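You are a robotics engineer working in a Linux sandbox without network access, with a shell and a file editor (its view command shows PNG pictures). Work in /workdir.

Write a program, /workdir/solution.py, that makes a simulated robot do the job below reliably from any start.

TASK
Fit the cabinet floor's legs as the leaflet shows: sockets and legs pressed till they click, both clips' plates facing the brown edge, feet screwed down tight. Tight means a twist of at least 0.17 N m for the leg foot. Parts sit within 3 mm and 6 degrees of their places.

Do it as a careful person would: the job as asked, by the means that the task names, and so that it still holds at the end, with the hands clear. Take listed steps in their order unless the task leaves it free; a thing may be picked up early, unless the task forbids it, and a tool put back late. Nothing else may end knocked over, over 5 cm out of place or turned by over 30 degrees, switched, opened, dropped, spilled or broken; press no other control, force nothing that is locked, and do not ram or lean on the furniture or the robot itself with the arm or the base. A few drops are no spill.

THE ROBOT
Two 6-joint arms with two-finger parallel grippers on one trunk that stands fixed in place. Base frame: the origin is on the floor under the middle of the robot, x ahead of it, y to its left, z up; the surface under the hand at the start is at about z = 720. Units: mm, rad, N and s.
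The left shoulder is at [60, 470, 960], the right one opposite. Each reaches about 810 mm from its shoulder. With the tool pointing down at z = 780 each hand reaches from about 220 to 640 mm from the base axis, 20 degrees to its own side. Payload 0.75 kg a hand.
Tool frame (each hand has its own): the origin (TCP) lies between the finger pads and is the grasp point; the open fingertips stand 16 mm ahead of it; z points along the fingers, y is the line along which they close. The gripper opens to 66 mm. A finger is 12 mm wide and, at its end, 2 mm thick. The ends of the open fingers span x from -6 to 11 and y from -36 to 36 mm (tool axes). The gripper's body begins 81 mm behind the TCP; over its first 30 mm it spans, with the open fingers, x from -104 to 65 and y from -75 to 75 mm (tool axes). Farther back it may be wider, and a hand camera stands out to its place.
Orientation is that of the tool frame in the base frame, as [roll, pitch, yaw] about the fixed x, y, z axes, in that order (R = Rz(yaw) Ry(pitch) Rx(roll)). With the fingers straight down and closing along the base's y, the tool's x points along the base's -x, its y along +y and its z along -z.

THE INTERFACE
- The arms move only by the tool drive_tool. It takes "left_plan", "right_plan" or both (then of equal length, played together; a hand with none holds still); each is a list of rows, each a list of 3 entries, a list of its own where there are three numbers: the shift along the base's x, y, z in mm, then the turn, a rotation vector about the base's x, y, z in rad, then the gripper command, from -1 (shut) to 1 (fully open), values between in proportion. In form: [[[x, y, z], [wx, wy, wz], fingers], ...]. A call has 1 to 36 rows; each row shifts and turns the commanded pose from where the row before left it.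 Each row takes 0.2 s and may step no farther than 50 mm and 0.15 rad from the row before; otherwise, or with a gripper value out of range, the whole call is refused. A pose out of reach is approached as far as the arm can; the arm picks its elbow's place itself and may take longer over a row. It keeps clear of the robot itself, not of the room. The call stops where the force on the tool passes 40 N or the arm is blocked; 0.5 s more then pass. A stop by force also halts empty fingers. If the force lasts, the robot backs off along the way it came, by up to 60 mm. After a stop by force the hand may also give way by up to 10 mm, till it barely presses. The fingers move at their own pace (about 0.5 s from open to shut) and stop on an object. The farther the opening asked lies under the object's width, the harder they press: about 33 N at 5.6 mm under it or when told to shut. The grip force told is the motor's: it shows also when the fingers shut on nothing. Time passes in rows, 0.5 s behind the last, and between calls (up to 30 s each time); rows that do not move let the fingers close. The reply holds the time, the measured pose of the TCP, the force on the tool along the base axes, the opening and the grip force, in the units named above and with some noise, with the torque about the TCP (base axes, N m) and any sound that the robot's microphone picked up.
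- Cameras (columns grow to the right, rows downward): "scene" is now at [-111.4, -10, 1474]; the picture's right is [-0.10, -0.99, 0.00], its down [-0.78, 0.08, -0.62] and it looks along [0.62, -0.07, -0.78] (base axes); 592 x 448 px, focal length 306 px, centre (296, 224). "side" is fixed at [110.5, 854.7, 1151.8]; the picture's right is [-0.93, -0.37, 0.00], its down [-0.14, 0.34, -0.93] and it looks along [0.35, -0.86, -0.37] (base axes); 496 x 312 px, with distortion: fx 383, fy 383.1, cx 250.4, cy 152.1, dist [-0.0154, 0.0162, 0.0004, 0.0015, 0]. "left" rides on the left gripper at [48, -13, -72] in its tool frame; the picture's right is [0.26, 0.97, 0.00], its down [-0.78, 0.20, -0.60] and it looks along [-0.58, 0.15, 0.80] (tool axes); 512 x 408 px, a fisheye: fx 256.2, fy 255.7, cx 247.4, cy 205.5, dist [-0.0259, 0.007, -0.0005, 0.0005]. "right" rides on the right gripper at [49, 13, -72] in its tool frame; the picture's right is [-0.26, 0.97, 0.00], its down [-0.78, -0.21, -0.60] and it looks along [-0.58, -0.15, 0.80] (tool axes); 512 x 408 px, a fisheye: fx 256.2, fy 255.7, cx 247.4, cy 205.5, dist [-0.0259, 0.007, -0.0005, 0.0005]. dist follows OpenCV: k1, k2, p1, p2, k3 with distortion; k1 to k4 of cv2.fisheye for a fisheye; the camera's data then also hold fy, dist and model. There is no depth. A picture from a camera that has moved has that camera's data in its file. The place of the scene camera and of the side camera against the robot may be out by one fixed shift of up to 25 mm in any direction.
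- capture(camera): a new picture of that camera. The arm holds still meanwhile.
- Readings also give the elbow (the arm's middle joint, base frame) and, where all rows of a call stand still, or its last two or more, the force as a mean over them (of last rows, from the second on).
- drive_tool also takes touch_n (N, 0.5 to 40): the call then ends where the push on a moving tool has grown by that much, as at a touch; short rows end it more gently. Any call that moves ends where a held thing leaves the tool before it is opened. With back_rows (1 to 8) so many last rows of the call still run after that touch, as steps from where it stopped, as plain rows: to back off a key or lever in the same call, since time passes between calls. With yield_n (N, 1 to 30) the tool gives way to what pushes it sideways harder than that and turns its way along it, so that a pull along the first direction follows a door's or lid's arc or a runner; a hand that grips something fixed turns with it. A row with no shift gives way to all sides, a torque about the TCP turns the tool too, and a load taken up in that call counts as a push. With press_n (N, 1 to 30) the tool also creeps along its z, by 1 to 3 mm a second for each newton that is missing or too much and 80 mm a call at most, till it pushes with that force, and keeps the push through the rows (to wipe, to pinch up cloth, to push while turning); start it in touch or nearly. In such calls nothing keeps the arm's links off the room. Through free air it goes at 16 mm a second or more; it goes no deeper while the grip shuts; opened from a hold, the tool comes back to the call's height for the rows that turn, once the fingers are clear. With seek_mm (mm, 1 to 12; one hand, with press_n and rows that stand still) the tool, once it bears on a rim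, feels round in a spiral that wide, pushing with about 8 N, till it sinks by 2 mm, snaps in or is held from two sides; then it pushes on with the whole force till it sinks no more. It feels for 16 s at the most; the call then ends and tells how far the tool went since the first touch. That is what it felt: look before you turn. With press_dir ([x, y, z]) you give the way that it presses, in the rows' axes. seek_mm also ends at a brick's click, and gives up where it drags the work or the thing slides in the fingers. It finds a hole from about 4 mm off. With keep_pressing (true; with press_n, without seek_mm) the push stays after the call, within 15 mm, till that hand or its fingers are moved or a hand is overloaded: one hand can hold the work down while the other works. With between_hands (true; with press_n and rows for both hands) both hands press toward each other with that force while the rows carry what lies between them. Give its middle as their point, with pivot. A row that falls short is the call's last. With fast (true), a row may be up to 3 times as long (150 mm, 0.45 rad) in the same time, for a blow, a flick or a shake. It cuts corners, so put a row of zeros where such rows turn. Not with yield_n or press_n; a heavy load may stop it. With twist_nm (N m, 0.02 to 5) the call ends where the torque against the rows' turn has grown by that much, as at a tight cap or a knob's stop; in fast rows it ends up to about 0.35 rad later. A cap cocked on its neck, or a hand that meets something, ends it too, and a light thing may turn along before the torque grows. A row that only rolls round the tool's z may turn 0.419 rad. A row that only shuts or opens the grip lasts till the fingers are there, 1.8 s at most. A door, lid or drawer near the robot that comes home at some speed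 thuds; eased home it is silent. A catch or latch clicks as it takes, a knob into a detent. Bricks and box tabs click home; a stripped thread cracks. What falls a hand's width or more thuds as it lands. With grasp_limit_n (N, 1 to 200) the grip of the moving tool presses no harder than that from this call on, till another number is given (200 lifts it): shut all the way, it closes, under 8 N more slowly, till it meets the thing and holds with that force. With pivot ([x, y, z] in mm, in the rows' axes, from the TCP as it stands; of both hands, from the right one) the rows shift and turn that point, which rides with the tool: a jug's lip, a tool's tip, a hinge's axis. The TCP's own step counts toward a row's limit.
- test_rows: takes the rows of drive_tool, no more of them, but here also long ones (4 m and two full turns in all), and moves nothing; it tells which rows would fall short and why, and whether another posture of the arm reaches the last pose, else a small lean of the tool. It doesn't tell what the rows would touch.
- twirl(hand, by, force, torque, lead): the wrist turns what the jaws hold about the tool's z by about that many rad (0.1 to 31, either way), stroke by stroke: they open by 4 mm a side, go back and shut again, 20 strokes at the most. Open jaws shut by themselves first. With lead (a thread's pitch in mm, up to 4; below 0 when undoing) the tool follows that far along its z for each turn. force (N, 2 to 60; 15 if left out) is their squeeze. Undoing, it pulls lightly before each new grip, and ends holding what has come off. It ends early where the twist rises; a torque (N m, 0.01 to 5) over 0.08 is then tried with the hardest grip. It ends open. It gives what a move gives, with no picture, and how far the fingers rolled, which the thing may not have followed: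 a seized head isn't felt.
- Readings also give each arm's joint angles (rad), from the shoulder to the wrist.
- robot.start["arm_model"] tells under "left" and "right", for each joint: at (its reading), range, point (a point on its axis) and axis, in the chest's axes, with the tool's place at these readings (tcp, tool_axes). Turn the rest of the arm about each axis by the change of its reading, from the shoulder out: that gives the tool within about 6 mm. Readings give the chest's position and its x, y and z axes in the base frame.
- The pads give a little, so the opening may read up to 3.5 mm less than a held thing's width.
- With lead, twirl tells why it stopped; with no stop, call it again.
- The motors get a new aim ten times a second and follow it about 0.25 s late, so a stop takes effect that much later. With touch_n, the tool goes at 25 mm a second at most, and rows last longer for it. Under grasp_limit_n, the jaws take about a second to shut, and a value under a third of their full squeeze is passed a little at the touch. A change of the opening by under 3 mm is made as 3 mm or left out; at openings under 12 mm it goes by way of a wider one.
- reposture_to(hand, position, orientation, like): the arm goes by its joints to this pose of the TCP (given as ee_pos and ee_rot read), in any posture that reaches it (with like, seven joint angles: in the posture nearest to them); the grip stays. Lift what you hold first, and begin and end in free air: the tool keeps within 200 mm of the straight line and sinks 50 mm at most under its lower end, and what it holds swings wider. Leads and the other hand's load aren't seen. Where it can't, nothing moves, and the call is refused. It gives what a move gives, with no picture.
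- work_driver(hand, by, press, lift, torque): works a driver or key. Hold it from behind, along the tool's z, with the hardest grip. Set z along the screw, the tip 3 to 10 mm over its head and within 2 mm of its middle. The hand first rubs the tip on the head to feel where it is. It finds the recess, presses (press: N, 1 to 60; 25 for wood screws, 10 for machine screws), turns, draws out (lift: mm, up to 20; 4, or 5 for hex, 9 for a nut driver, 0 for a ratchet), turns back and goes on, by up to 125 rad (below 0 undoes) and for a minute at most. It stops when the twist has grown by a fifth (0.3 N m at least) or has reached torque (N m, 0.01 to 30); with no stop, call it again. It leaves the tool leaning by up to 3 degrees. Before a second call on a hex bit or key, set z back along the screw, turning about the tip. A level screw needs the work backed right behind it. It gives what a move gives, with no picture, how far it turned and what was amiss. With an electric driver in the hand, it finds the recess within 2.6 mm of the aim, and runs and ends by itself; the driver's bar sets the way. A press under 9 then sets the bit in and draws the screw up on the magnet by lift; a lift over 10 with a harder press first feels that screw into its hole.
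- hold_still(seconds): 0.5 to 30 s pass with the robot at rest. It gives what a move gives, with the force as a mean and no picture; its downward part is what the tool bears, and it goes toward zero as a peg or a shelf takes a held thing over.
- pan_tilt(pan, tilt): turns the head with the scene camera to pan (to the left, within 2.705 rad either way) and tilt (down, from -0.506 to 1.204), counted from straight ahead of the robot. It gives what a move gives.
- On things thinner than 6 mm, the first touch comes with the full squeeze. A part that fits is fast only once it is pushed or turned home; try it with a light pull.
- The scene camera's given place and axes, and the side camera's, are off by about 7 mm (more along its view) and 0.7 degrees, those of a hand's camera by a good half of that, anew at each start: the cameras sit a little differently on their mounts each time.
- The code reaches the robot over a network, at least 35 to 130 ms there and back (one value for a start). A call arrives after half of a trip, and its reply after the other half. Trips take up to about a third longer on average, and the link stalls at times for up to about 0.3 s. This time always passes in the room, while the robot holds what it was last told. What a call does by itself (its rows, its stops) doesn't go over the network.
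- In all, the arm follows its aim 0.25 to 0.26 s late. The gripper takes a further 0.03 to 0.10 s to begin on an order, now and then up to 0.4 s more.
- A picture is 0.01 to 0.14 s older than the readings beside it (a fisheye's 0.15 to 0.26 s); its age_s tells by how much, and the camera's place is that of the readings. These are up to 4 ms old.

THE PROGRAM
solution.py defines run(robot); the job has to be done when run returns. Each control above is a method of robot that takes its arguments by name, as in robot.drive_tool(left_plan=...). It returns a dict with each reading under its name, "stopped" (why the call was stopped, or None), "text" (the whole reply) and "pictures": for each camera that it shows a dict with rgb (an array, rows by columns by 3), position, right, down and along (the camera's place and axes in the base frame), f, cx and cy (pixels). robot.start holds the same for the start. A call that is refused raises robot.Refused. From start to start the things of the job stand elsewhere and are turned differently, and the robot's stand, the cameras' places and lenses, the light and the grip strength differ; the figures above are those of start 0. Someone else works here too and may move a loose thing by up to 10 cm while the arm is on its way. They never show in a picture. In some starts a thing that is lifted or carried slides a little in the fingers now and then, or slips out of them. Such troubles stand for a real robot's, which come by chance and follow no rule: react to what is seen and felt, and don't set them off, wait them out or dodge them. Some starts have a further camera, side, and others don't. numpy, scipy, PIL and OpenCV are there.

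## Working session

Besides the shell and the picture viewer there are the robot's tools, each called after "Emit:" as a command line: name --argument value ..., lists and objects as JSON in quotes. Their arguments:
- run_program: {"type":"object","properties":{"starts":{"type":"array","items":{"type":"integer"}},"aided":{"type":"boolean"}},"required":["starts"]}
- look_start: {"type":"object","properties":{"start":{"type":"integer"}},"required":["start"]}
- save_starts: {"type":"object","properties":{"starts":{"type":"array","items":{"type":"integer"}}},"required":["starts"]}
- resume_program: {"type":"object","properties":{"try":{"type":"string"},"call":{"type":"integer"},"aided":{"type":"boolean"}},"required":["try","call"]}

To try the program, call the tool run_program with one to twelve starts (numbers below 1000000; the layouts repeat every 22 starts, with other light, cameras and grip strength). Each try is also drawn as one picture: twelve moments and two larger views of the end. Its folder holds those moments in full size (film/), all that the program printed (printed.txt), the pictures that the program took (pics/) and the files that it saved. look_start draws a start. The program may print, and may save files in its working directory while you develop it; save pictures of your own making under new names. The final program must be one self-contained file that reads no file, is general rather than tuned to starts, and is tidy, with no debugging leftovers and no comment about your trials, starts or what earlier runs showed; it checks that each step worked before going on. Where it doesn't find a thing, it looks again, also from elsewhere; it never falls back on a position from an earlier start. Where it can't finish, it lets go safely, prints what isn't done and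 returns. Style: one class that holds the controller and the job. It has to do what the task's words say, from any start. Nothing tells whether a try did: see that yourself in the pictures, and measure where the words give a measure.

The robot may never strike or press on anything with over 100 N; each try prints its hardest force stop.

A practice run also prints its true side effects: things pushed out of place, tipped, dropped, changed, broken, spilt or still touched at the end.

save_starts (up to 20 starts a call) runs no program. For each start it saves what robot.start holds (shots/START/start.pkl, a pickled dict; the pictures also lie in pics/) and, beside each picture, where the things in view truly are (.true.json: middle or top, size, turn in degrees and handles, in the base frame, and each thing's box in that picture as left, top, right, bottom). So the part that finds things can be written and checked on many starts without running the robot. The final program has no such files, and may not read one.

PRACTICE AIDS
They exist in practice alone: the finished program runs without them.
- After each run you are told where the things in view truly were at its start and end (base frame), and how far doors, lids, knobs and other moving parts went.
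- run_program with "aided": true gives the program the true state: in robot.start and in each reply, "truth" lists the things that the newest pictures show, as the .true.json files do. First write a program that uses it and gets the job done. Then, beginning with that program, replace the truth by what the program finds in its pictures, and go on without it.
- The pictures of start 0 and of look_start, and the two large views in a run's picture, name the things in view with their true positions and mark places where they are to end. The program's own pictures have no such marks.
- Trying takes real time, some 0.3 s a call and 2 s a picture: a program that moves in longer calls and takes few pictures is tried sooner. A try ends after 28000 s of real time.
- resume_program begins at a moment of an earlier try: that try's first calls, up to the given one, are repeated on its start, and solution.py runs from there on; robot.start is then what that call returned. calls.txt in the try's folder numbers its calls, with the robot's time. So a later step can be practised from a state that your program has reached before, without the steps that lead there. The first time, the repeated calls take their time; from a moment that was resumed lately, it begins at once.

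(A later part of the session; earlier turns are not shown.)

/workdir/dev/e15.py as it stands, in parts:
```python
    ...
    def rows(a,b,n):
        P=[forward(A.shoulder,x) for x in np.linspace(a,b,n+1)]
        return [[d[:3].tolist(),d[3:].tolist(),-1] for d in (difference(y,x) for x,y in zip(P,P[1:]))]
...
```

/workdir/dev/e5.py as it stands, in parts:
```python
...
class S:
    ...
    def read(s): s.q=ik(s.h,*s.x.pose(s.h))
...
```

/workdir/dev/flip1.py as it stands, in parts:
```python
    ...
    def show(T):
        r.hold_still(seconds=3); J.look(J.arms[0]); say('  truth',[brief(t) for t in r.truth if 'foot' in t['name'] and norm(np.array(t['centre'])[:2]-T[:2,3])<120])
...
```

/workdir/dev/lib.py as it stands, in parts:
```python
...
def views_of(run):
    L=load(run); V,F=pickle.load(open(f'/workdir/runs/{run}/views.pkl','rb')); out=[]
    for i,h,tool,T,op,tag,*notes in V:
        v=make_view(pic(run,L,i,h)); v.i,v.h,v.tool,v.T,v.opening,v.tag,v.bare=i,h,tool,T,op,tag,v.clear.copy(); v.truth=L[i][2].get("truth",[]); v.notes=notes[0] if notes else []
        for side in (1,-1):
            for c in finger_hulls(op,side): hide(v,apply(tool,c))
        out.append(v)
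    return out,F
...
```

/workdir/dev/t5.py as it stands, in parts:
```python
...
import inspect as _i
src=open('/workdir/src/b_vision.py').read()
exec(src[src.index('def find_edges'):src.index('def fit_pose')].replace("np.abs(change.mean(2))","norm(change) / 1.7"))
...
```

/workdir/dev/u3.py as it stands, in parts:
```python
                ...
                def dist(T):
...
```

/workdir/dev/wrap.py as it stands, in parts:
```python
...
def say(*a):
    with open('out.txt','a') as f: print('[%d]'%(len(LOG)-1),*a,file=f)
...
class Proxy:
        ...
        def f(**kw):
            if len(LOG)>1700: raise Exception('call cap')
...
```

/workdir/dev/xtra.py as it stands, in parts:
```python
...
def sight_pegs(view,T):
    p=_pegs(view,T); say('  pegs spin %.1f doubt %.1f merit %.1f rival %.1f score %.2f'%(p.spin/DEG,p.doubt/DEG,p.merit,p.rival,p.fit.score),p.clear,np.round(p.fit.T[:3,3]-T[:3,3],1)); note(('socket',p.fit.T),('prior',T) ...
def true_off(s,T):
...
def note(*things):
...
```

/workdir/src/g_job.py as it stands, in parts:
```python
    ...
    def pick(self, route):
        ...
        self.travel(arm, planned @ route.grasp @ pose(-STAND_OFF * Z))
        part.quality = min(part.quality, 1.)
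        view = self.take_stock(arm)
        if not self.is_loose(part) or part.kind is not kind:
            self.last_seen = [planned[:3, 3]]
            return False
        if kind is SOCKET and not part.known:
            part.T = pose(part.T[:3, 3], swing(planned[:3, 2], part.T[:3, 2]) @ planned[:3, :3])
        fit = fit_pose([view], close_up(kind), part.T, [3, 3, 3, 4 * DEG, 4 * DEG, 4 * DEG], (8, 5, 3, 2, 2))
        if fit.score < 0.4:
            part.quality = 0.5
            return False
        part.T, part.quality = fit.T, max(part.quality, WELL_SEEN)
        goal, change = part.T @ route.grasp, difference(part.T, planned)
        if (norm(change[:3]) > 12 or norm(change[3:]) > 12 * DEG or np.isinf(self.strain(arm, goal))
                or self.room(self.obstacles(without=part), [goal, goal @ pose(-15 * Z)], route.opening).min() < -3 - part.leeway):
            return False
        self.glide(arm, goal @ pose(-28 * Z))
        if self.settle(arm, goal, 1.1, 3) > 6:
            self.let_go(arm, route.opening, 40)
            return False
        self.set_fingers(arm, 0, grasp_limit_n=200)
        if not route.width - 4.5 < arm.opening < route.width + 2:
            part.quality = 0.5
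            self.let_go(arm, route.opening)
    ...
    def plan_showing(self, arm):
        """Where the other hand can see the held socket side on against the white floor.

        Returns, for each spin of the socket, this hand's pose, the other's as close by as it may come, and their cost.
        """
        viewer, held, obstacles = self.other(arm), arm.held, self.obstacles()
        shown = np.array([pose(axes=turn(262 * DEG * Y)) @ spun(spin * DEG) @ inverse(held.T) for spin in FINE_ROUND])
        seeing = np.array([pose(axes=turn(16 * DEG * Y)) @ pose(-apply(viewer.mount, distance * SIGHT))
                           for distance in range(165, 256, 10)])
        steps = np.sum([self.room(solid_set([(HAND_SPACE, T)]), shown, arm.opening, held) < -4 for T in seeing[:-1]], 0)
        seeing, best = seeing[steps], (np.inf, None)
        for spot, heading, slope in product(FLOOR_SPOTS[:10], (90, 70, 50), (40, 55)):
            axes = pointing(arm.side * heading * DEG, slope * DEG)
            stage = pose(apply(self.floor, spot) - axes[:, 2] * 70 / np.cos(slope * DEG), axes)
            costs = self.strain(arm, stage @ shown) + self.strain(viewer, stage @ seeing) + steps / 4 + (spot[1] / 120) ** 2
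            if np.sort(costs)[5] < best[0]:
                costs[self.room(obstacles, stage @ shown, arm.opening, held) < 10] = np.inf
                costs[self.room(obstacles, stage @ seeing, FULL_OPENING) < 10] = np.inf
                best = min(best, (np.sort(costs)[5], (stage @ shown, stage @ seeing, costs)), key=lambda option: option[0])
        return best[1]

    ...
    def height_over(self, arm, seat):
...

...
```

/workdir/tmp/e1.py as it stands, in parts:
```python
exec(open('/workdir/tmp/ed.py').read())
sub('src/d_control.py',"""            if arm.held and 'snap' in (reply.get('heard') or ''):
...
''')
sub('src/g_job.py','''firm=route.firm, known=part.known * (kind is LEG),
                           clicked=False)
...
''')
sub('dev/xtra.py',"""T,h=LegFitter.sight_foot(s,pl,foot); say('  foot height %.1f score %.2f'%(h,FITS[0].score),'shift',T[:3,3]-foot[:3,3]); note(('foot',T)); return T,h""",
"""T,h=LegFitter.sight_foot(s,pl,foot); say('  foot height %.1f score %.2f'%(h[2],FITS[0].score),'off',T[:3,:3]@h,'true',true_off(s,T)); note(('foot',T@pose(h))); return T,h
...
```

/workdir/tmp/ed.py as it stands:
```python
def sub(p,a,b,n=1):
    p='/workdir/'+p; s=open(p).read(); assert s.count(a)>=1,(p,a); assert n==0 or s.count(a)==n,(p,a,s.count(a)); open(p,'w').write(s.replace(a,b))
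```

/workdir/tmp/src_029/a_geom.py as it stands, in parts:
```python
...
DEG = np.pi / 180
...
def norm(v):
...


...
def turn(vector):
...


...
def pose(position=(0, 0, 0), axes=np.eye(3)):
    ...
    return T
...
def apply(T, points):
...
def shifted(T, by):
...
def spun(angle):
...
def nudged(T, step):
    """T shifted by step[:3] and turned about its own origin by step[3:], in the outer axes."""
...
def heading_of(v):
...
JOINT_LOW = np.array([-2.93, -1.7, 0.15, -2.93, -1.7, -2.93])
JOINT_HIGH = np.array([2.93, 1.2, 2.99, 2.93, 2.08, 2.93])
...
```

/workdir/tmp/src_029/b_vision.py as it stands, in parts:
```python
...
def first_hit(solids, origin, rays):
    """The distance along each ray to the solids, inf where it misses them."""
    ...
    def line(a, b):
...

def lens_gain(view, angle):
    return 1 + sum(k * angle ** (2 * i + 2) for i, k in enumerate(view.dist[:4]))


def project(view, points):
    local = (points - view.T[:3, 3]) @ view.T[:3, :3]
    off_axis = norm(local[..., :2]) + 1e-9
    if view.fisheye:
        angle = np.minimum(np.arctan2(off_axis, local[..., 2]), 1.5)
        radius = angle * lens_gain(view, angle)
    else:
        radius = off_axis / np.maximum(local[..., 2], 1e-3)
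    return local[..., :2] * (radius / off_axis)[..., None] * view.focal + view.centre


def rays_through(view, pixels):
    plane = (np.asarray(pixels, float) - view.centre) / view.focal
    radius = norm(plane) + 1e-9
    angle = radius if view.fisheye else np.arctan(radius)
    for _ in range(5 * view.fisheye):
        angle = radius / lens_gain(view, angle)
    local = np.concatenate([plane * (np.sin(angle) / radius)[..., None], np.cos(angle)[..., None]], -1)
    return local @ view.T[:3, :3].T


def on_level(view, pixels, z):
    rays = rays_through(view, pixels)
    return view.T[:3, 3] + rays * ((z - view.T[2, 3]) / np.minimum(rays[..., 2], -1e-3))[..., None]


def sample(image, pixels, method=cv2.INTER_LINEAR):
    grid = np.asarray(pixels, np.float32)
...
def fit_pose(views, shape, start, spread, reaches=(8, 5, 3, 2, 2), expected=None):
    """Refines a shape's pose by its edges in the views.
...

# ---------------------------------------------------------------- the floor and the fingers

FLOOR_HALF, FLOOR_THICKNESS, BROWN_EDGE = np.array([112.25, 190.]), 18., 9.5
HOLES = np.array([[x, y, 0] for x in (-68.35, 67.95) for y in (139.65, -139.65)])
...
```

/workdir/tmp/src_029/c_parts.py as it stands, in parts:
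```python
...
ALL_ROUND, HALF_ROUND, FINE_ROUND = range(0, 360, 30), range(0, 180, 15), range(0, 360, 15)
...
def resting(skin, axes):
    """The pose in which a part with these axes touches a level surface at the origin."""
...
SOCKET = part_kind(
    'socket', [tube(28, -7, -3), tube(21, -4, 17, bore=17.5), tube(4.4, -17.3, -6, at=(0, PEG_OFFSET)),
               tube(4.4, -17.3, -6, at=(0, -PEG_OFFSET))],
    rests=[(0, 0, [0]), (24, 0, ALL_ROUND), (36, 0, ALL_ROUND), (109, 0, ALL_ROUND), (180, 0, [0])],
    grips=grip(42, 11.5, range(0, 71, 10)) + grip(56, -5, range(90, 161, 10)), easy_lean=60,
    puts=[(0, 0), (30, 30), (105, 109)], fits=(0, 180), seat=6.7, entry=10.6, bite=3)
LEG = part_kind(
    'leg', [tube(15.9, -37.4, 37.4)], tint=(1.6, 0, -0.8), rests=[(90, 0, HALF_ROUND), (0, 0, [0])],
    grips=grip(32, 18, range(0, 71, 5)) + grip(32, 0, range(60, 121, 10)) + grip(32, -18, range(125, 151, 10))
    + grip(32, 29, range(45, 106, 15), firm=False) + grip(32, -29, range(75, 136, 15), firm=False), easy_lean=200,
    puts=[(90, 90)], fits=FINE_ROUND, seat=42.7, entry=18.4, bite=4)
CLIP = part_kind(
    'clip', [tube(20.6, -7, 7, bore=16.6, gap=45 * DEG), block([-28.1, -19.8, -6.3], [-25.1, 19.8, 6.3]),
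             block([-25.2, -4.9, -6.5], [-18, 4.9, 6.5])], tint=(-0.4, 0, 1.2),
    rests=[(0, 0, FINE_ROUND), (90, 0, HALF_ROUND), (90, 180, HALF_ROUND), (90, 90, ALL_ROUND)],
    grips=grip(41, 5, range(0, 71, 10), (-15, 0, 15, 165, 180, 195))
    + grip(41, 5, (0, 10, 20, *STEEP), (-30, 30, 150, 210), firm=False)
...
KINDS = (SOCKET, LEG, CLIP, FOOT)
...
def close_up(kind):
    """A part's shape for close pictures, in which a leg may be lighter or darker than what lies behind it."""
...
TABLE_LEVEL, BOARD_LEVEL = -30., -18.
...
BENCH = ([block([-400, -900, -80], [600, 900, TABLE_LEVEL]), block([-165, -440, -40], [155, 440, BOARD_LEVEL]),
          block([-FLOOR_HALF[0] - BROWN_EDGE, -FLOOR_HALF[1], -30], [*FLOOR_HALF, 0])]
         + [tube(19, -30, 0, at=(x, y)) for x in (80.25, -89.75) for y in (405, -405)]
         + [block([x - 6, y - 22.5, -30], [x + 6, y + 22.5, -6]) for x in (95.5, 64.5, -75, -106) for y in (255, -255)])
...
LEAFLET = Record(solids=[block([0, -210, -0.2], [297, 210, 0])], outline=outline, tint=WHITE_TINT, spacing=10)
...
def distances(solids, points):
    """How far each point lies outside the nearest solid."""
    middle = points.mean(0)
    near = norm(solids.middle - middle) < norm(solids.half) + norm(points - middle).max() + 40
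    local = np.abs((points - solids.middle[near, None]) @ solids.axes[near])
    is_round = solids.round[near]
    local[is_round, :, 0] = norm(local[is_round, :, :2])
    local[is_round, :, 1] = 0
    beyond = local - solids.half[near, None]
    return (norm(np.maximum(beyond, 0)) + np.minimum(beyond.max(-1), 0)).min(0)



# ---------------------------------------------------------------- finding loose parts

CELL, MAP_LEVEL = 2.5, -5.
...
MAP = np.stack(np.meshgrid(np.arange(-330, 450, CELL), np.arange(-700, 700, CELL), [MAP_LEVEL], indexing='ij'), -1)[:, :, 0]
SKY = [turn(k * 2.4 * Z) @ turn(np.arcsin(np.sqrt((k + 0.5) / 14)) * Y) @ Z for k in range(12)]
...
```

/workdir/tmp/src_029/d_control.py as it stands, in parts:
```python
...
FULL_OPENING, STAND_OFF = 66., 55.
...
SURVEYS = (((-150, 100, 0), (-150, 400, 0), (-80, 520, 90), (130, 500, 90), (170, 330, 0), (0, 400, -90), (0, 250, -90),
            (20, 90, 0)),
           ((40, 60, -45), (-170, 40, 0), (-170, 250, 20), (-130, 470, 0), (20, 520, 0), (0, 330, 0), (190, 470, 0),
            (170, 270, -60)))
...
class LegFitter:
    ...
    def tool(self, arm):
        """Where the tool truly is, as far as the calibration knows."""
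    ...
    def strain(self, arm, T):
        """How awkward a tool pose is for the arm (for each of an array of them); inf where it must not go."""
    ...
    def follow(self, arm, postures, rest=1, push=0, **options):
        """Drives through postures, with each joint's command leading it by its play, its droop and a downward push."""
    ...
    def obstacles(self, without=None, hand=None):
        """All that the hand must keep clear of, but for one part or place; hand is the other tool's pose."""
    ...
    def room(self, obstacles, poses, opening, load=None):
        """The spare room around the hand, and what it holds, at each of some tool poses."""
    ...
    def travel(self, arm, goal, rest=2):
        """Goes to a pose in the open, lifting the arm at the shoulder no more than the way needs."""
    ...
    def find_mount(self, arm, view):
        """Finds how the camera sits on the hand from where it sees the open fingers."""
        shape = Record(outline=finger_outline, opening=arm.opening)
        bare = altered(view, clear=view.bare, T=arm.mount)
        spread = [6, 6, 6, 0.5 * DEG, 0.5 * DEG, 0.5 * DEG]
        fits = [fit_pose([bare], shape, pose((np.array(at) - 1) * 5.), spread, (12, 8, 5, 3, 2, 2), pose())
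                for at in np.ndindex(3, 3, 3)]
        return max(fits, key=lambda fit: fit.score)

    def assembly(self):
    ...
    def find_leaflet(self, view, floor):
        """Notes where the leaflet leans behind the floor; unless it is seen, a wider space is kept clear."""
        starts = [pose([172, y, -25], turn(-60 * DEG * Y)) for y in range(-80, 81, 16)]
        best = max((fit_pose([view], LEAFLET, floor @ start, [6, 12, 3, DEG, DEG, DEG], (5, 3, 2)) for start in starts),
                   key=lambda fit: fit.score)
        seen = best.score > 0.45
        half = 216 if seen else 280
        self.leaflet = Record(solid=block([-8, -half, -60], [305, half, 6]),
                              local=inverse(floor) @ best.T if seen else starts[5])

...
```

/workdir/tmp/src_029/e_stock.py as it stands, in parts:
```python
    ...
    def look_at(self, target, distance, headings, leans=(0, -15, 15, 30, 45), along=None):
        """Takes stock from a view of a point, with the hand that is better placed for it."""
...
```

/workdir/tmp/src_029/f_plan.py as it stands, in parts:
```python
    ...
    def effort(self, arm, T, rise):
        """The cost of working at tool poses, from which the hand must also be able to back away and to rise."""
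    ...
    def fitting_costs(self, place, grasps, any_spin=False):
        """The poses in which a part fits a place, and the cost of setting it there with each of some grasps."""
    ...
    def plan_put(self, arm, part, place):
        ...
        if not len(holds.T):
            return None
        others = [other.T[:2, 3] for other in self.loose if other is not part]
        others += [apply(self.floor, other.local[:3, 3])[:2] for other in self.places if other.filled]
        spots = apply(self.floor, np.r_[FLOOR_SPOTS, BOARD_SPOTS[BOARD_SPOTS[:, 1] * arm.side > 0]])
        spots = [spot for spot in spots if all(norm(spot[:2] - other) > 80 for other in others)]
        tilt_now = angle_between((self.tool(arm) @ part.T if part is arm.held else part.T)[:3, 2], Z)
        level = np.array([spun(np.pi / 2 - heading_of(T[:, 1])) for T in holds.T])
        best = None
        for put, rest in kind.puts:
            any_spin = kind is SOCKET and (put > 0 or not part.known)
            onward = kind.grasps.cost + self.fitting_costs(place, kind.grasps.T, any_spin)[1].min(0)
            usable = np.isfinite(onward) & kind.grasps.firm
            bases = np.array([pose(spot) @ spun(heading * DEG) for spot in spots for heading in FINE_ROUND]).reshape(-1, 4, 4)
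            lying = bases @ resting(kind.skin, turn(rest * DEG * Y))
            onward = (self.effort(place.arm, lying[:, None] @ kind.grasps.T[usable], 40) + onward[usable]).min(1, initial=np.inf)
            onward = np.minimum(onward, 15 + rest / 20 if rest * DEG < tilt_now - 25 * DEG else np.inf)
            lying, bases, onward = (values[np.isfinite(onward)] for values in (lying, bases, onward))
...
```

View /workdir/tmp/a.png

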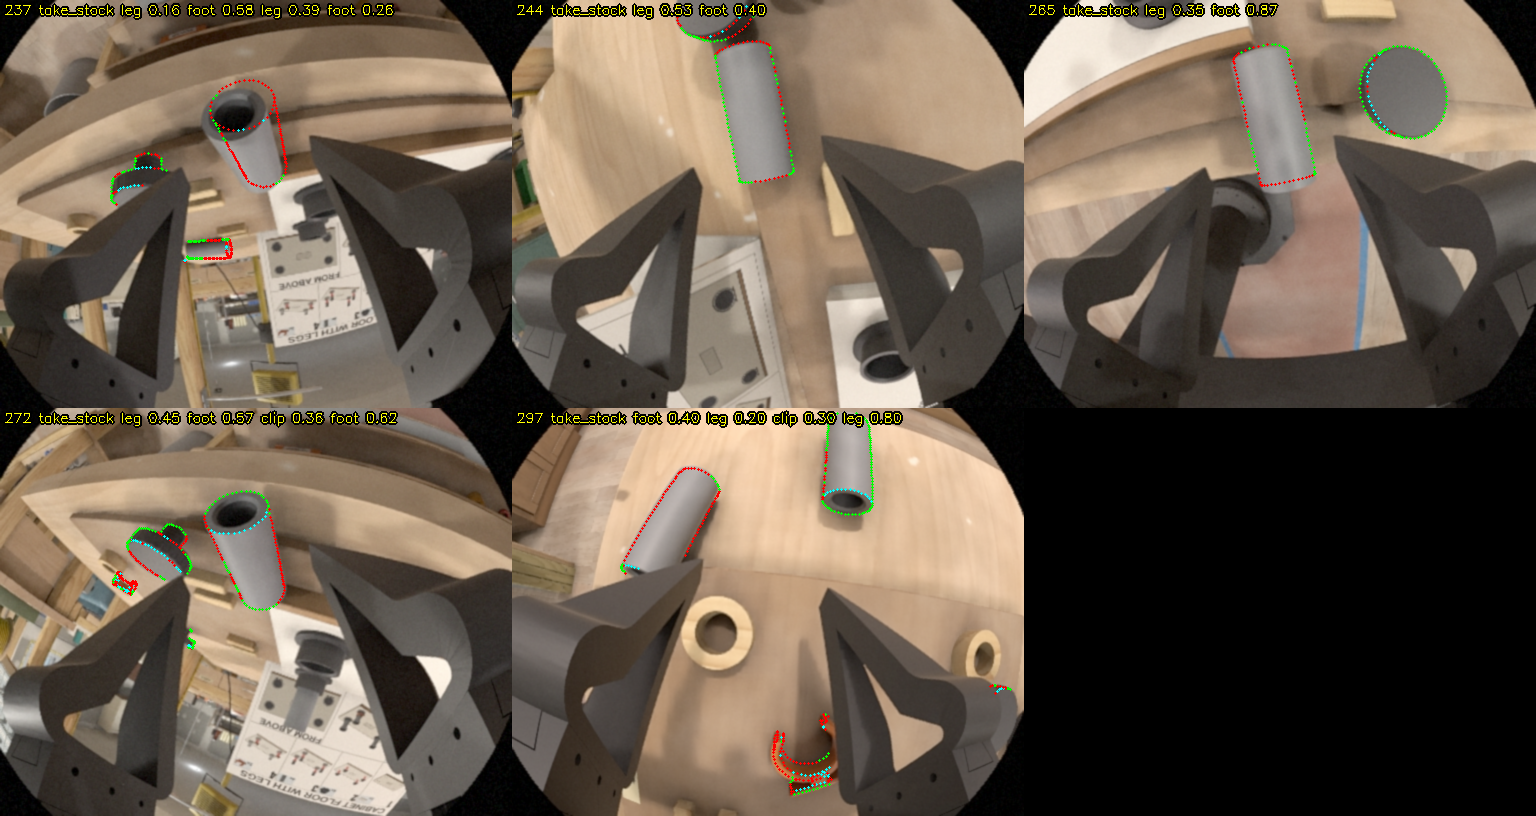

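```bash
cd /workdir && cat > dev/lt2.py <<'E'
PARTS='abc'
exec(open('/workdir/dev/lib.py').read())
from multiprocessing import Pool
K={k.name:k for k in KINDS}
def one(d):
    run=d.split('/')[1]; V,F=views_of(run); rows=[]
    for v in V[:260]:
        if not v.tag.startswith('take_stock/pick') or not v.notes: continue
        n,T=min(v.notes,key=lambda nt:norm(nt[1][:3,3]-apply(v.tool,[3,0,62])))
        if sum(r[0]==n for r in rows)>8 or norm(T[:3,3]-apply(v.tool,[3,0,62]))>40: continue
        sp=[3,3,3,4*DEG,4*DEG,4*DEG]; k=close_up(K[n])
        fs=[fit_pose([v],k,T,sp,r) for r in((8,5,3,2,2),(16,12,8,5,3,2,2))]
        rows.append((n,run,v.i,[f.score for f in fs],norm(fs[0].T[:3,3]-fs[1].T[:3,3])))
    return rows
with Pool(2) as p: rows=sum(p.map(one,sorted(glob.glob('runs/02[789]_start*'))),[])
for n in K:
    R=[r for r in rows if r[0]==n]; S=np.array([r[3] for r in R])
    print(n,len(R),'score pct',np.percentile(S,[0,1,5,50],axis=0).round(2).tolist())
    for r in R:
        if min(r[3])<.55 or abs(r[3][0]-r[3][1])>.06 or r[4]>2: print('  ',r[1],r[2],np.round(r[3],2),'%.1f'%r[4])
E
OMP_NUM_THREADS=1 timeout 570 python3 dev/lt2.py
```

```text
socket 160 score pct [[0.54, 0.54], [0.59, 0.58], [0.66, 0.66], [0.77, 0.77]]
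   028_start77 134 [0.54 0.54] 0.0
leg 233 score pct [[0.07, 0.14], [0.22, 0.29], [0.64, 0.66], [0.79, 0.8]]
   027_start54 333 [0.57 0.75] 1.2
   027_start58 313 [0.15 0.14] 0.8
   027_start58 386 [0.07 0.28] 5.9
   027_start61 189 [0.18 0.18] 0.1
   027_start65 246 [0.31 0.3 ] 1.7
   027_start65 299 [0.85 0.66] 2.0
   029_start83 237 [0.45 0.87] 2.7
   029_start83 325 [0.58 0.86] 3.3
clip 90 score pct [[0.51, 0.51], [0.52, 0.53], [0.6, 0.6], [0.75, 0.74]]
   027_start50 456 [0.54 0.54] 0.1
   027_start58 488 [0.51 0.51] 0.2
   027_start64 395 [0.54 0.54] 0.2
   029_start86 451 [0.52 0.53] 0.0
foot 156 score pct [[0.59, 0.59], [0.61, 0.61], [0.66, 0.66], [0.82, 0.82]]
```

```bash
cd /workdir && python3 - <<'E'
exec(open('/workdir/tmp/ed.py').read())
sub('src/g_job.py',"""        fit = fit_pose([view], close_up(kind), part.T, [3, 3, 3, 4 * DEG, 4 * DEG, 4 * DEG], (8, 5, 3, 2, 2))
""","""        fit = best_fit(fit_pose([view], close_up(kind), part.T, [3, 3, 3, 4 * DEG, 4 * DEG, 4 * DEG], reaches)
                       for reaches in ((8, 5, 3, 2, 2), (16, 12, 8, 5, 3, 2, 2)))
""")
sub('src/b_vision.py',"""

# ---------------------------------------------------------------- the floor and the fingers""","""

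def best_fit(fits):
    return max(fits, key=lambda fit: fit.score)


# ---------------------------------------------------------------- the floor and the fingers""")
E
grep -n "key=lambda fit: fit.score" src/*.py; cat src/[a-z]_*.py > tmp/all.py; awk 'length>120' tmp/all.py | wc -l; python3 - <<'E'
import ast,re
s=open('/workdir/tmp/all.py').read(); t=ast.parse(s)
names=[n.name for n in ast.walk(t) if isinstance(n,ast.FunctionDef)]+[x.id for n in t.body if isinstance(n,ast.Assign) for tt in n.targets for x in ast.walk(tt) if isinstance(x,ast.Name)]
print([n for n in names if len(re.findall(r'\b'+n+r'\b',s))<2])
E
python3 -m pyflakes tmp/all.py 2>&1 | head; grep -n '.\{121,\}' src/*.py | cut -c1-175
```

```text
src/b_vision.py:202:    return max(fits, key=lambda fit: fit.score)
src/c_parts.py:327:               key=lambda fit: fit.score).T
src/d_control.py:267:        return max(fits, key=lambda fit: fit.score)
src/d_control.py:329:                   key=lambda fit: fit.score)
src/g_job.py:59:                    key=lambda fit: fit.score)
src/g_job.py:132:                      key=lambda fit: fit.score)
src/g_job.py:134:            fit = max(fit, self.sight_floor(view, rough=True), key=lambda fit: fit.score - 0.15 * (fit.count < 80))
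src/g_job.py:392:                  key=lambda fit: fit.score)
45
['on_level', '__init__']
python3.13: No module named pyflakes
src/c_parts.py:44:    return Record(name=name, solids=solids, skin=skin, lies=lies, grasps=grasps, tint=tint, outline=outline, spacing=2.5,
src/c_parts.py:69:           + grip(53, 5, STEEP, either_way(51 * side), (-6.8, 2.6 * side), False) for side in (1, -1)), []), easy_lean=35,
src/c_parts.py:75:    puts=[(0, 0), (50, 50), (70, 50), (76, 50), (82, 50), (88, 50), (95, 50)], fits=FINE_ROUND, seat=81, entry=14, bite=2.4)
src/c_parts.py:143:MAP = np.stack(np.meshgrid(np.arange(-330, 450, CELL), np.arange(-700, 700, CELL), [MAP_LEVEL], indexing='ij'), -1)[:, :, 0]
src/c_parts.py:153:    return max(s.high[2] for s in BENCH[:3] if s is BENCH[0] or (np.abs(point - (s.low + s.high) / 2) < (s.high - s.low) / 2)[:2].all())
src/c_parts.py:157:    """The camera's colour cast, as a logarithm, at each point of the kit board in view. The white floor may be overexposed."""
src/c_parts.py:158:    points = apply(floor, list(product(range(-140, 141, 20), [*range(-420, -219, 20), *range(220, 421, 20)], [BOARD_LEVEL])))
src/c_parts.py:212:    lit = np.mean([np.isinf(first_hit(kind.solids, points, np.tile(way @ T[:3, :3], (len(points), 1)))) for way in SKY], 0)
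src/c_parts.py:275:    in_range = ((norm(MAP - eye) < min(430, 2.3 * (eye[2] - MAP_LEVEL))) & (np.abs(MAP[..., :2] - [60, 0]) < [290, 600]).all(-1)
src/c_parts.py:303:    cell = np.round((eye + (middle - eye) * (MAP_LEVEL - eye[2]) / (middle[2] - eye[2]) - MAP[0, 0])[:2] / CELL).astype(int)
src/c_parts.py:326:    body = max((fit_pose([view], bare, shifted(T, T[:3, 2] * along), spread, (12, 8, 5, 3, 2, 2), T) for along in (-4, 0, 4)),
src/c_parts.py:339:    return Record(spin=best.spin, doubt=doubt, clear=best.merit > max(rival + 1, 3), merit=best.merit, rival=rival, fit=best)
src/d_control.py:17:BOARD_SPOTS = np.array([(x, y * side, BOARD_LEVEL) for x, y in ((-70, 330), (-10, 300), (-5, 375), (55, 330)) for side in (1, -1)])
src/d_control.py:65:                          (2.3 - np.abs(q[..., 3])) / 0.8, (q - JOINT_LOW).min(-1) / 0.3, (JOINT_HIGH - q).min(-1) / 0.3])
src/d_control.py:120:        """Takes the joints' commands through stages, each an aim and the least number of rows to it. For use in touch."""
src/d_control.py:224:        """Goes straight to a pose and corrects the tool till it is close or meets something. Returns how far off it stays."""
src/e_stock.py:60:            self.look_at(part.T[:3, 3], 180, (0, 1.2, -1.2)[attempt % 3] + np.array([0, 30, -30, 60, -60, 90, -90]) * DEG)
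src/e_stock.py:78:        """Looks for missing parts: first where they were last seen, then over the whole table from two sets of views."""
src/e_stock.py:80:        tours = [[(apply(self.floor, [x, y * side, -20]), heading * side * DEG) for side in (1, -1) for x, y, heading in spots]
src/f_plan.py:9:        return np.where((lean < 72 * DEG) & (slant < 0.72), cost + (lean / (55 * DEG)) ** 4 + (slant / 0.4) ** 2 + 3 * (slant > 0.55), np.inf)
src/f_plan.py:15:            room = np.min([self.room(obstacles, poses @ pose(-back * Z), opening) for back in (0, 14, 32, STAND_OFF)], 0)
src/f_plan.py:39:        return Record(T=grasps.T[keep], width=grasps.width[keep], firm=grasps.firm[keep], cost=cost[keep], opening=opening[keep])
src/f_plan.py:42:        """Yields ways to bring a part to a goal, cheapest first. goals and costs have a row a goal and a column a hold."""
src/f_plan.py:60:        goals = np.array([self.floor @ place.local @ spun(spin * DEG) for spin in (FINE_ROUND if any_spin else kind.fits)])
src/f_plan.py:72:        holds = self.holds(place.arm, part, grasps.firm & np.isfinite(self.fitting_costs(place, grasps.T, any_spin)[1].min(0)))
src/f_plan.py:81:        """The best way to lay a part on the floor or the board so that it can then be fitted, or at least lies better; or None."""
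src/f_plan.py:96:            bases = np.array([pose(spot) @ spun(heading * DEG) for spot in spots for heading in FINE_ROUND]).reshape(-1, 4, 4)
src/f_plan.py:98:            onward = (self.effort(place.arm, lying[:, None] @ kind.grasps.T[usable], 40) + onward[usable]).min(1, initial=np.inf)
src/f_plan.py:102:            goals = np.concatenate([(bases @ resting(kind.skin, turn(put * DEG * Y)))[:, None] @ spin for spin in spins])
src/g_job.py:27:                or self.room(self.obstacles(without=part), [goal, goal @ pose(-15 * Z)], route.opening).min() < -3 - part.leeway):
src/g_job.py:39:        arm.held = altered(part, T=inverse(route.grasp), width=route.width, firm=route.firm, known=part.known * (kind is LEG))
src/g_job.py:57:        slides = [np.array([x, 0, z, 0, pitch * DEG, 0]) for x, z, pitch in product((-6, 0, 6), (-6, 0, 6), (-14, 0, 14))]
src/g_job.py:93:            costs = self.strain(arm, stage @ shown) + self.strain(viewer, stage @ seeing) + steps / 4 + (spot[1] / 120) ** 2
src/g_job.py:97:                best = min(best, (np.sort(costs)[5], (stage @ shown, stage @ seeing, costs)), key=lambda option: option[0])
src/g_job.py:101:        """Shows the held socket to the other hand's camera to see where its pegs are. Returns whether they were seen."""
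src/g_job.py:131:            fit = max(fit, fit_pose([view], self.assembly(), self.floor, [10, 10, 3, DEG, DEG, 3 * DEG], (24, 16, 10, 6, 4, 3, 2)),
src/g_job.py:150:        """Hovers over a place, and returns the pose that the held part will have in it; None if that is out of reach."""
src/g_job.py:189:        """Sets the held part into its place. Returns the pose that it will have at home, or None if it doesn't go in."""
src/g_job.py:192:        for offset in ((0, 0), (0, 0), (0.9, 0), (-0.9, 0), (0, 0.9), (0, -0.9))[:1 if kind is SOCKET else 2 if kind is LEG else 6]:
src/g_job.py:205:        self.follow(arm, self.line(arm, shifted(self.tool(arm), (arm.held.kind.entry + 20 - self.height_over(arm, seat)) * Z), 3))
src/g_job.py:281:        radial = heading_of(middle[:3, 3] - arm.shoulder) - heading_of(middle[:, 0]) - heading_of(hold[:, 1]) + np.pi / 2
src/g_job.py:364:        choice = np.argmax([first - last - 7.5 * DEG * k - 9 * (first - last < 30 * DEG) for k, (first, last) in enumerate(sweeps)])
src/g_job.py:387:        """Takes a picture, and returns a fitted clip's place and how far the clip is turned from it (None if unseen)."""
src/g_job.py:391:        fit = max((fit_pose([view], CLIP, seat @ spun(spin * DEG), spread, (8, 5, 3, 2, 2)) for spin in range(-40, 41, 8)),
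src/g_job.py:407:                self.travel(arm, self.floor @ place.local @ spun((-1) ** attempt * 15 * DEG) @ hold @ pose(-(45 + 5 * attempt) * Z))
```

```bash
cd /workdir && cp -r src tmp/src_pre_tidy && python3 - <<'E'
exec(open('/workdir/tmp/ed.py').read())
B,C,D,E_,F,G=('src/%s.py'%n for n in('b_vision','c_parts','d_control','e_stock','f_plan','g_job'))
sub(B,'''def on_level(view, pixels, z):
    rays = rays_through(view, pixels)
    return view.T[:3, 3] + rays * ((z - view.T[2, 3]) / np.minimum(rays[..., 2], -1e-3))[..., None]


''','')
sub(B,'''def rays_through(view, pixels):
    plane = (np.asarray(pixels, float) - view.centre) / view.focal
    radius = norm(plane) + 1e-9
    angle = radius if view.fisheye else np.arctan(radius)
    for _ in range(5 * view.fisheye):
        angle = radius / lens_gain(view, angle)
    local = np.concatenate([plane * (np.sin(angle) / radius)[..., None], np.cos(angle)[..., None]], -1)
    return local @ view.T[:3, :3].T


''','')
sub(B,'''def lens_gain(view, angle):
    return 1 + sum(k * angle ** (2 * i + 2) for i, k in enumerate(view.dist[:4]))


''','')
sub(B,"radius = angle * lens_gain(view, angle)","radius = angle + sum(k * angle ** (2 * i + 3) for i, k in enumerate(view.dist[:4]))")
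sub(C,'''    return Record(name=name, solids=solids, skin=skin, lies=lies, grasps=grasps, tint=tint, outline=outline, spacing=2.5,
                  **traits)''','''    return Record(name=name, solids=solids, skin=skin, lies=lies, grasps=grasps, tint=tint, outline=outline,
                  spacing=2.5, **traits)''')
sub(C,'''for side in (1, -1)), []), easy_lean=35,
    puts=[(0, 0), (25, 0)],''','''for side in (1, -1)), []),
    easy_lean=35, puts=[(0, 0), (25, 0)],''')
sub(C,'''(88, 50), (95, 50)], fits=FINE_ROUND,''','''(88, 50), (95, 50)],
    fits=FINE_ROUND,''')
sub(C,'''    return (norm(np.maximum(beyond, 0)) + np.minimum(beyond.max(-1), 0)).min(0)



''','''    return (norm(np.maximum(beyond, 0)) + np.minimum(beyond.max(-1), 0)).min(0)


''')
sub(C,"MAP = np.stack(np.meshgrid(np.arange(-330, 450, CELL), np.arange(-700, 700, CELL), [MAP_LEVEL], indexing='ij'), -1)[:, :, 0]",
"MAP = np.array([[(x, y, MAP_LEVEL) for y in np.arange(-700, 700, CELL)] for x in np.arange(-330, 450, CELL)])")
sub(C,"    return max(s.high[2] for s in BENCH[:3] if s is BENCH[0] or (np.abs(point - (s.low + s.high) / 2) < (s.high - s.low) / 2)[:2].all())",
"    return max((s.high[2] for s in BENCH[:3] if ((s.low < point) & (point < s.high))[:2].all()), default=TABLE_LEVEL)")
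sub(C,'''    """The camera's colour cast, as a logarithm, at each point of the kit board in view. The white floor may be overexposed."""
    points = apply(floor, list(product(range(-140, 141, 20), [*range(-420, -219, 20), *range(220, 421, 20)], [BOARD_LEVEL])))
''','''    """The camera's colour cast, as a logarithm, at each point of the kit board in view."""
    beside = [*range(-420, -219, 20), *range(220, 421, 20)]
    points = apply(floor, list(product(range(-140, 141, 20), beside, [BOARD_LEVEL])))
''')
sub(C,'''    lit = np.mean([np.isinf(first_hit(kind.solids, points, np.tile(way @ T[:3, :3], (len(points), 1)))) for way in SKY], 0)
''','''    lit = np.mean([np.isinf(first_hit(kind.solids, points, np.tile(way @ T[:3, :3], (len(points), 1))))
                   for way in SKY], 0)
''')
sub(C,'''    in_range = ((norm(MAP - eye) < min(430, 2.3 * (eye[2] - MAP_LEVEL))) & (np.abs(MAP[..., :2] - [60, 0]) < [290, 600]).all(-1)
                & (below''','''    in_range = ((norm(MAP - eye) < min(430, 2.3 * (eye[2] - MAP_LEVEL)))
                & (np.abs(MAP[..., :2] - [60, 0]) < [290, 600]).all(-1)
                & (below''')
sub(C,'''    cell = np.round((eye + (middle - eye) * (MAP_LEVEL - eye[2]) / (middle[2] - eye[2]) - MAP[0, 0])[:2] / CELL).astype(int)
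''','''    on_map = eye + (middle - eye) * (MAP_LEVEL - eye[2]) / (middle[2] - eye[2])
    cell = np.round((on_map - MAP[0, 0])[:2] / CELL).astype(int)
''')
sub(C,'''    body = max((fit_pose([view], bare, shifted(T, T[:3, 2] * along), spread, (12, 8, 5, 3, 2, 2), T) for along in (-4, 0, 4)),
               key=lambda fit: fit.score).T
''','''    body = best_fit(fit_pose([view], bare, shifted(T, T[:3, 2] * along), spread, (12, 8, 5, 3, 2, 2), T)
                    for along in (-4, 0, 4)).T
''')
sub(C,", merit=best.merit, rival=rival, fit=best)",")")
sub(D,'''BOARD_SPOTS = np.array([(x, y * side, BOARD_LEVEL) for x, y in ((-70, 330), (-10, 300), (-5, 375), (55, 330)) for side in (1, -1)])''',
'''BOARD_SPOTS = np.array([(x, y * side, BOARD_LEVEL) for x, y in ((-70, 330), (-10, 300), (-5, 375), (55, 330))
                        for side in (1, -1)])''')
sub(D,'''(2.3 - np.abs(q[..., 3])) / 0.8, (q - JOINT_LOW).min(-1) / 0.3, (JOINT_HIGH - q).min(-1) / 0.3])''','''(2.3 - np.abs(q[..., 3])) / 0.8, (q - JOINT_LOW).min(-1) / 0.3,
                          (JOINT_HIGH - q).min(-1) / 0.3])''')
sub(D,'''"""Takes the joints' commands through stages, each an aim and the least number of rows to it. For use in touch."""''','''"""Takes the joints' commands through stages, each an aim and the least number of rows to it."""''')
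sub(D,'''"""Goes straight to a pose and corrects the tool till it is close or meets something. Returns how far off it stays."""''','''"""Goes straight to a pose and corrects the tool till it is close or meets something. Returns its error."""''')
sub(D,'''        fits = [fit_pose([bare], shape, pose((np.array(at) - 1) * 5.), spread, (12, 8, 5, 3, 2, 2), pose())
                for at in np.ndindex(3, 3, 3)]
        return max(fits, key=lambda fit: fit.score)
''','''        return best_fit(fit_pose([bare], shape, pose(at), spread, (12, 8, 5, 3, 2, 2), pose())
                        for at in product((-5, 0, 5), repeat=3))
''')
sub(D,'''        best = max((fit_pose([view], LEAFLET, floor @ start, [6, 12, 3, DEG, DEG, DEG], (5, 3, 2)) for start in starts),
                   key=lambda fit: fit.score)
''','''        best = best_fit(fit_pose([view], LEAFLET, floor @ start, [6, 12, 3, DEG, DEG, DEG], (5, 3, 2))
                        for start in starts)
''')
sub(E_,'''            self.look_at(part.T[:3, 3], 180, (0, 1.2, -1.2)[attempt % 3] + np.array([0, 30, -30, 60, -60, 90, -90]) * DEG)
''','''            headings = (0, 1.2, -1.2)[attempt % 3] + np.array([0, 30, -30, 60, -60, 90, -90]) * DEG
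            self.look_at(part.T[:3, 3], 180, headings)
''')
sub(E_,'first where they were last seen, then over the whole table from two sets of views.','where they were last seen, then over the whole table from two sets of views.')
sub(E_,'''heading * side * DEG) for side in (1, -1) for x, y, heading in spots]
                 for spots in SURVEYS]''','''heading * side * DEG)
                  for side in (1, -1) for x, y, heading in spots] for spots in SURVEYS]''')
sub(F,'''        return np.where((lean < 72 * DEG) & (slant < 0.72), cost + (lean / (55 * DEG)) ** 4 + (slant / 0.4) ** 2 + 3 * (slant > 0.55), np.inf)
''','''        cost = cost + (lean / (55 * DEG)) ** 4 + (slant / 0.4) ** 2 + 3 * (slant > 0.55)
        return np.where((lean < 72 * DEG) & (slant < 0.72), cost, np.inf)
''')
sub(F,'''            room = np.min([self.room(obstacles, poses @ pose(-back * Z), opening) for back in (0, 14, 32, STAND_OFF)], 0)
''','''            room = np.min([self.room(obstacles, poses @ pose(-back * Z), opening)
                           for back in (0, 14, 32, STAND_OFF)], 0)
''')
sub(F,'''firm=grasps.firm[keep], cost=cost[keep], opening=opening[keep])''','''firm=grasps.firm[keep], cost=cost[keep],
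                      opening=opening[keep])''')
sub(F,'''"""Yields ways to bring a part to a goal, cheapest first. goals and costs have a row a goal and a column a hold."""''','''"""Yields ways to bring a part to a goal, cheapest first. goals and costs are tables of goals by holds."""''')
sub(F,'''        goals = np.array([self.floor @ place.local @ spun(spin * DEG) for spin in (FINE_ROUND if any_spin else kind.fits)])
''','''        spins = FINE_ROUND if any_spin else kind.fits
        goals = np.array([self.floor @ place.local @ spun(spin * DEG) for spin in spins])
''')
sub(F,'''        holds = self.holds(place.arm, part, grasps.firm & np.isfinite(self.fitting_costs(place, grasps.T, any_spin)[1].min(0)))
''','''        usable = grasps.firm & np.isfinite(self.fitting_costs(place, grasps.T, any_spin)[1].min(0))
        holds = self.holds(place.arm, part, usable)
''')
sub(F,'''"""The best way to lay a part on the floor or the board so that it can then be fitted, or at least lies better; or None."""''','''"""The best way, if any, to lay a part down so that it can then be fitted, or at least lies better."""''')
sub(F,'''        best = None
        for put, rest in kind.puts:''','''        sites = np.array([pose(spot) @ spun(heading * DEG) for spot in spots for heading in FINE_ROUND])
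        best = None
        for put, rest in kind.puts if spots else ():''')
sub(F,'''            bases = np.array([pose(spot) @ spun(heading * DEG) for spot in spots for heading in FINE_ROUND]).reshape(-1, 4, 4)
            lying = bases @ resting(kind.skin, turn(rest * DEG * Y))
            onward = (self.effort(place.arm, lying[:, None] @ kind.grasps.T[usable], 40) + onward[usable]).min(1, initial=np.inf)
            onward = np.minimum(onward, 15 + rest / 20 if rest * DEG < tilt_now - 25 * DEG else np.inf)
            lying, bases, onward = (values[np.isfinite(onward)] for values in (lying, bases, onward))
''','''            lying = sites @ resting(kind.skin, turn(rest * DEG * Y))
            onward = self.effort(place.arm, lying[:, None] @ kind.grasps.T[usable], 40) + onward[usable]
            onward = onward.min(1, initial=15 + rest / 20 if rest * DEG < tilt_now - 25 * DEG else np.inf)
            lying, bases, onward = (values[np.isfinite(onward)] for values in (lying, sites, onward))
''')
sub(F,'''            goals = np.concatenate([(bases @ resting(kind.skin, turn(put * DEG * Y)))[:, None] @ spin for spin in spins])
''','''            released = bases @ resting(kind.skin, turn(put * DEG * Y))
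            goals = np.concatenate([released[:, None] @ spin for spin in spins])
''')
sub(G,'''        if (norm(change[:3]) > 12 or norm(change[3:]) > 12 * DEG or np.isinf(self.strain(arm, goal))
                or self.room(self.obstacles(without=part), [goal, goal @ pose(-15 * Z)], route.opening).min() < -3 - part.leeway):
''','''        room = self.room(self.obstacles(without=part), [goal, goal @ pose(-15 * Z)], route.opening).min()
        if (norm(change[:3]) > 12 or norm(change[3:]) > 12 * DEG or np.isinf(self.strain(arm, goal))
                or room < -3 - part.leeway):
''')
sub(G,'''firm=route.firm, known=part.known * (kind is LEG))''','''firm=route.firm,
                           known=part.known * (kind is LEG))''')
sub(G,'''        slides = [np.array([x, 0, z, 0, pitch * DEG, 0]) for x, z, pitch in product((-6, 0, 6), (-6, 0, 6), (-14, 0, 14))]
        rival = max((fit_pose([own], shape, nudged(held.T, slide), spread, (12, 8, 5, 3, 2, 2)) for slide in slides),
                    key=lambda fit: fit.score)
''','''        slides = product((-6, 0, 6), [0], (-6, 0, 6), [0], (-14 * DEG, 0, 14 * DEG), [0])
        rival = best_fit(fit_pose([own], shape, nudged(held.T, slide), spread, (12, 8, 5, 3, 2, 2)) for slide in slides)
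''')
sub(G,'''            costs = self.strain(arm, stage @ shown) + self.strain(viewer, stage @ seeing) + steps / 4 + (spot[1] / 120) ** 2
''','''            costs = self.strain(arm, stage @ shown) + self.strain(viewer, stage @ seeing)
            costs += steps / 4 + (spot[1] / 120) ** 2
''')
sub(G,'''                best = min(best, (np.sort(costs)[5], (stage @ shown, stage @ seeing, costs)), key=lambda option: option[0])
''','''                if np.sort(costs)[5] < best[0]:
                    best = np.sort(costs)[5], (stage @ shown, stage @ seeing, costs)
''')
sub(G,'''to see where its pegs are. Returns whether they were seen."""''','''to see where its pegs are. Returns whether they show."""''')
sub(G,'''            fit = max(fit, fit_pose([view], self.assembly(), self.floor, [10, 10, 3, DEG, DEG, 3 * DEG], (24, 16, 10, 6, 4, 3, 2)),
                      key=lambda fit: fit.score)
''','''            spread = [10, 10, 3, DEG, DEG, 3 * DEG]
            fit = best_fit([fit, fit_pose([view], self.assembly(), self.floor, spread, (24, 16, 10, 6, 4, 3, 2))])
''')
sub(G,'''"""Hovers over a place, and returns the pose that the held part will have in it; None if that is out of reach."""''','''"""Hovers over a place. Returns the pose that the held part will have in it; None if that is out of reach."""''')
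sub(G,'''"""Sets the held part into its place. Returns the pose that it will have at home, or None if it doesn't go in."""''','''"""Sets the held part into its place. Returns the pose that it will have at home; None if it won't go in."""''')
sub(G,'''        for offset in ((0, 0), (0, 0), (0.9, 0), (-0.9, 0), (0, 0.9), (0, -0.9))[:1 if kind is SOCKET else 2 if kind is LEG else 6]:
''','''        tries = 1 if kind is SOCKET else 2 if kind is LEG else 6
        for offset in ((0, 0), (0, 0), (0.9, 0), (-0.9, 0), (0, 0.9), (0, -0.9))[:tries]:
''')
sub(G,'''        self.follow(arm, self.line(arm, shifted(self.tool(arm), (arm.held.kind.entry + 20 - self.height_over(arm, seat)) * Z), 3))
''','''        rise = arm.held.kind.entry + 20 - self.height_over(arm, seat)
        self.follow(arm, self.line(arm, shifted(self.tool(arm), rise * Z), 3))
''')
sub(G,'''        radial = heading_of(middle[:3, 3] - arm.shoulder) - heading_of(middle[:, 0]) - heading_of(hold[:, 1]) + np.pi / 2
        angles = radial + np.arange(90, -91, -5) * DEG
''','''        radial = heading_of(middle[:3, 3] - arm.shoulder) - heading_of(middle[:, 0]) - heading_of(hold[:, 1])
        angles = radial + np.arange(180, -1, -5) * DEG
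''')
sub(G,'''        choice = np.argmax([first - last - 7.5 * DEG * k - 9 * (first - last < 30 * DEG) for k, (first, last) in enumerate(sweeps)])
''','''        spans = np.array([first - last for first, last in sweeps])
        choice = np.argmax(spans - 7.5 * DEG * np.arange(len(holds)) - 9 * (spans < 30 * DEG))
''')
sub(G,'''"""Takes a picture, and returns a fitted clip's place and how far the clip is turned from it (None if unseen)."""''','''"""Takes a picture. Returns a fitted clip's place and how far the clip is turned from it (None if unseen)."""''')
sub(G,'''        fit = max((fit_pose([view], CLIP, seat @ spun(spin * DEG), spread, (8, 5, 3, 2, 2)) for spin in range(-40, 41, 8)),
                  key=lambda fit: fit.score)
''','''        fit = best_fit(fit_pose([view], CLIP, seat @ spun(spin * DEG), spread) for spin in range(-40, 41, 8))
''')
sub(G,'''                self.travel(arm, self.floor @ place.local @ spun((-1) ** attempt * 15 * DEG) @ hold @ pose(-(45 + 5 * attempt) * Z))
''','''                aside = self.floor @ place.local @ spun((-1) ** attempt * 15 * DEG)
                self.travel(arm, aside @ hold @ pose(-(45 + 5 * attempt) * Z))
''')
sub('dev/xtra.py',"""say('  pegs spin %.1f doubt %.1f merit %.1f rival %.1f score %.2f'%(p.spin/DEG,p.doubt/DEG,p.merit,p.rival,p.fit.score),p.clear,np.round(p.fit.T[:3,3]-T[:3,3],1)); note(('socket',p.fit.T),('prior',T))""","""say('  pegs spin %.1f doubt %.1f'%(p.spin/DEG,p.doubt/DEG),p.clear); note(('socket',T@spun(p.spin)),('prior',T))""")
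E
grep -n '.\{121,\}' src/*.py | cut -c1-175; grep -n "rays_through\|on_level\|lens_gain" src/*.py dev/xtra.py; grep -n "fit_pose(\[" src/*.py | wc -l;  grep -n "fit_pose(" src/*.py | grep -v "fit_pose(\[[a-z]*\]"
```

```text
15
src/b_vision.py:153:def fit_pose(views, shape, start, spread, reaches=(8, 5, 3, 2, 2), expected=None):
```

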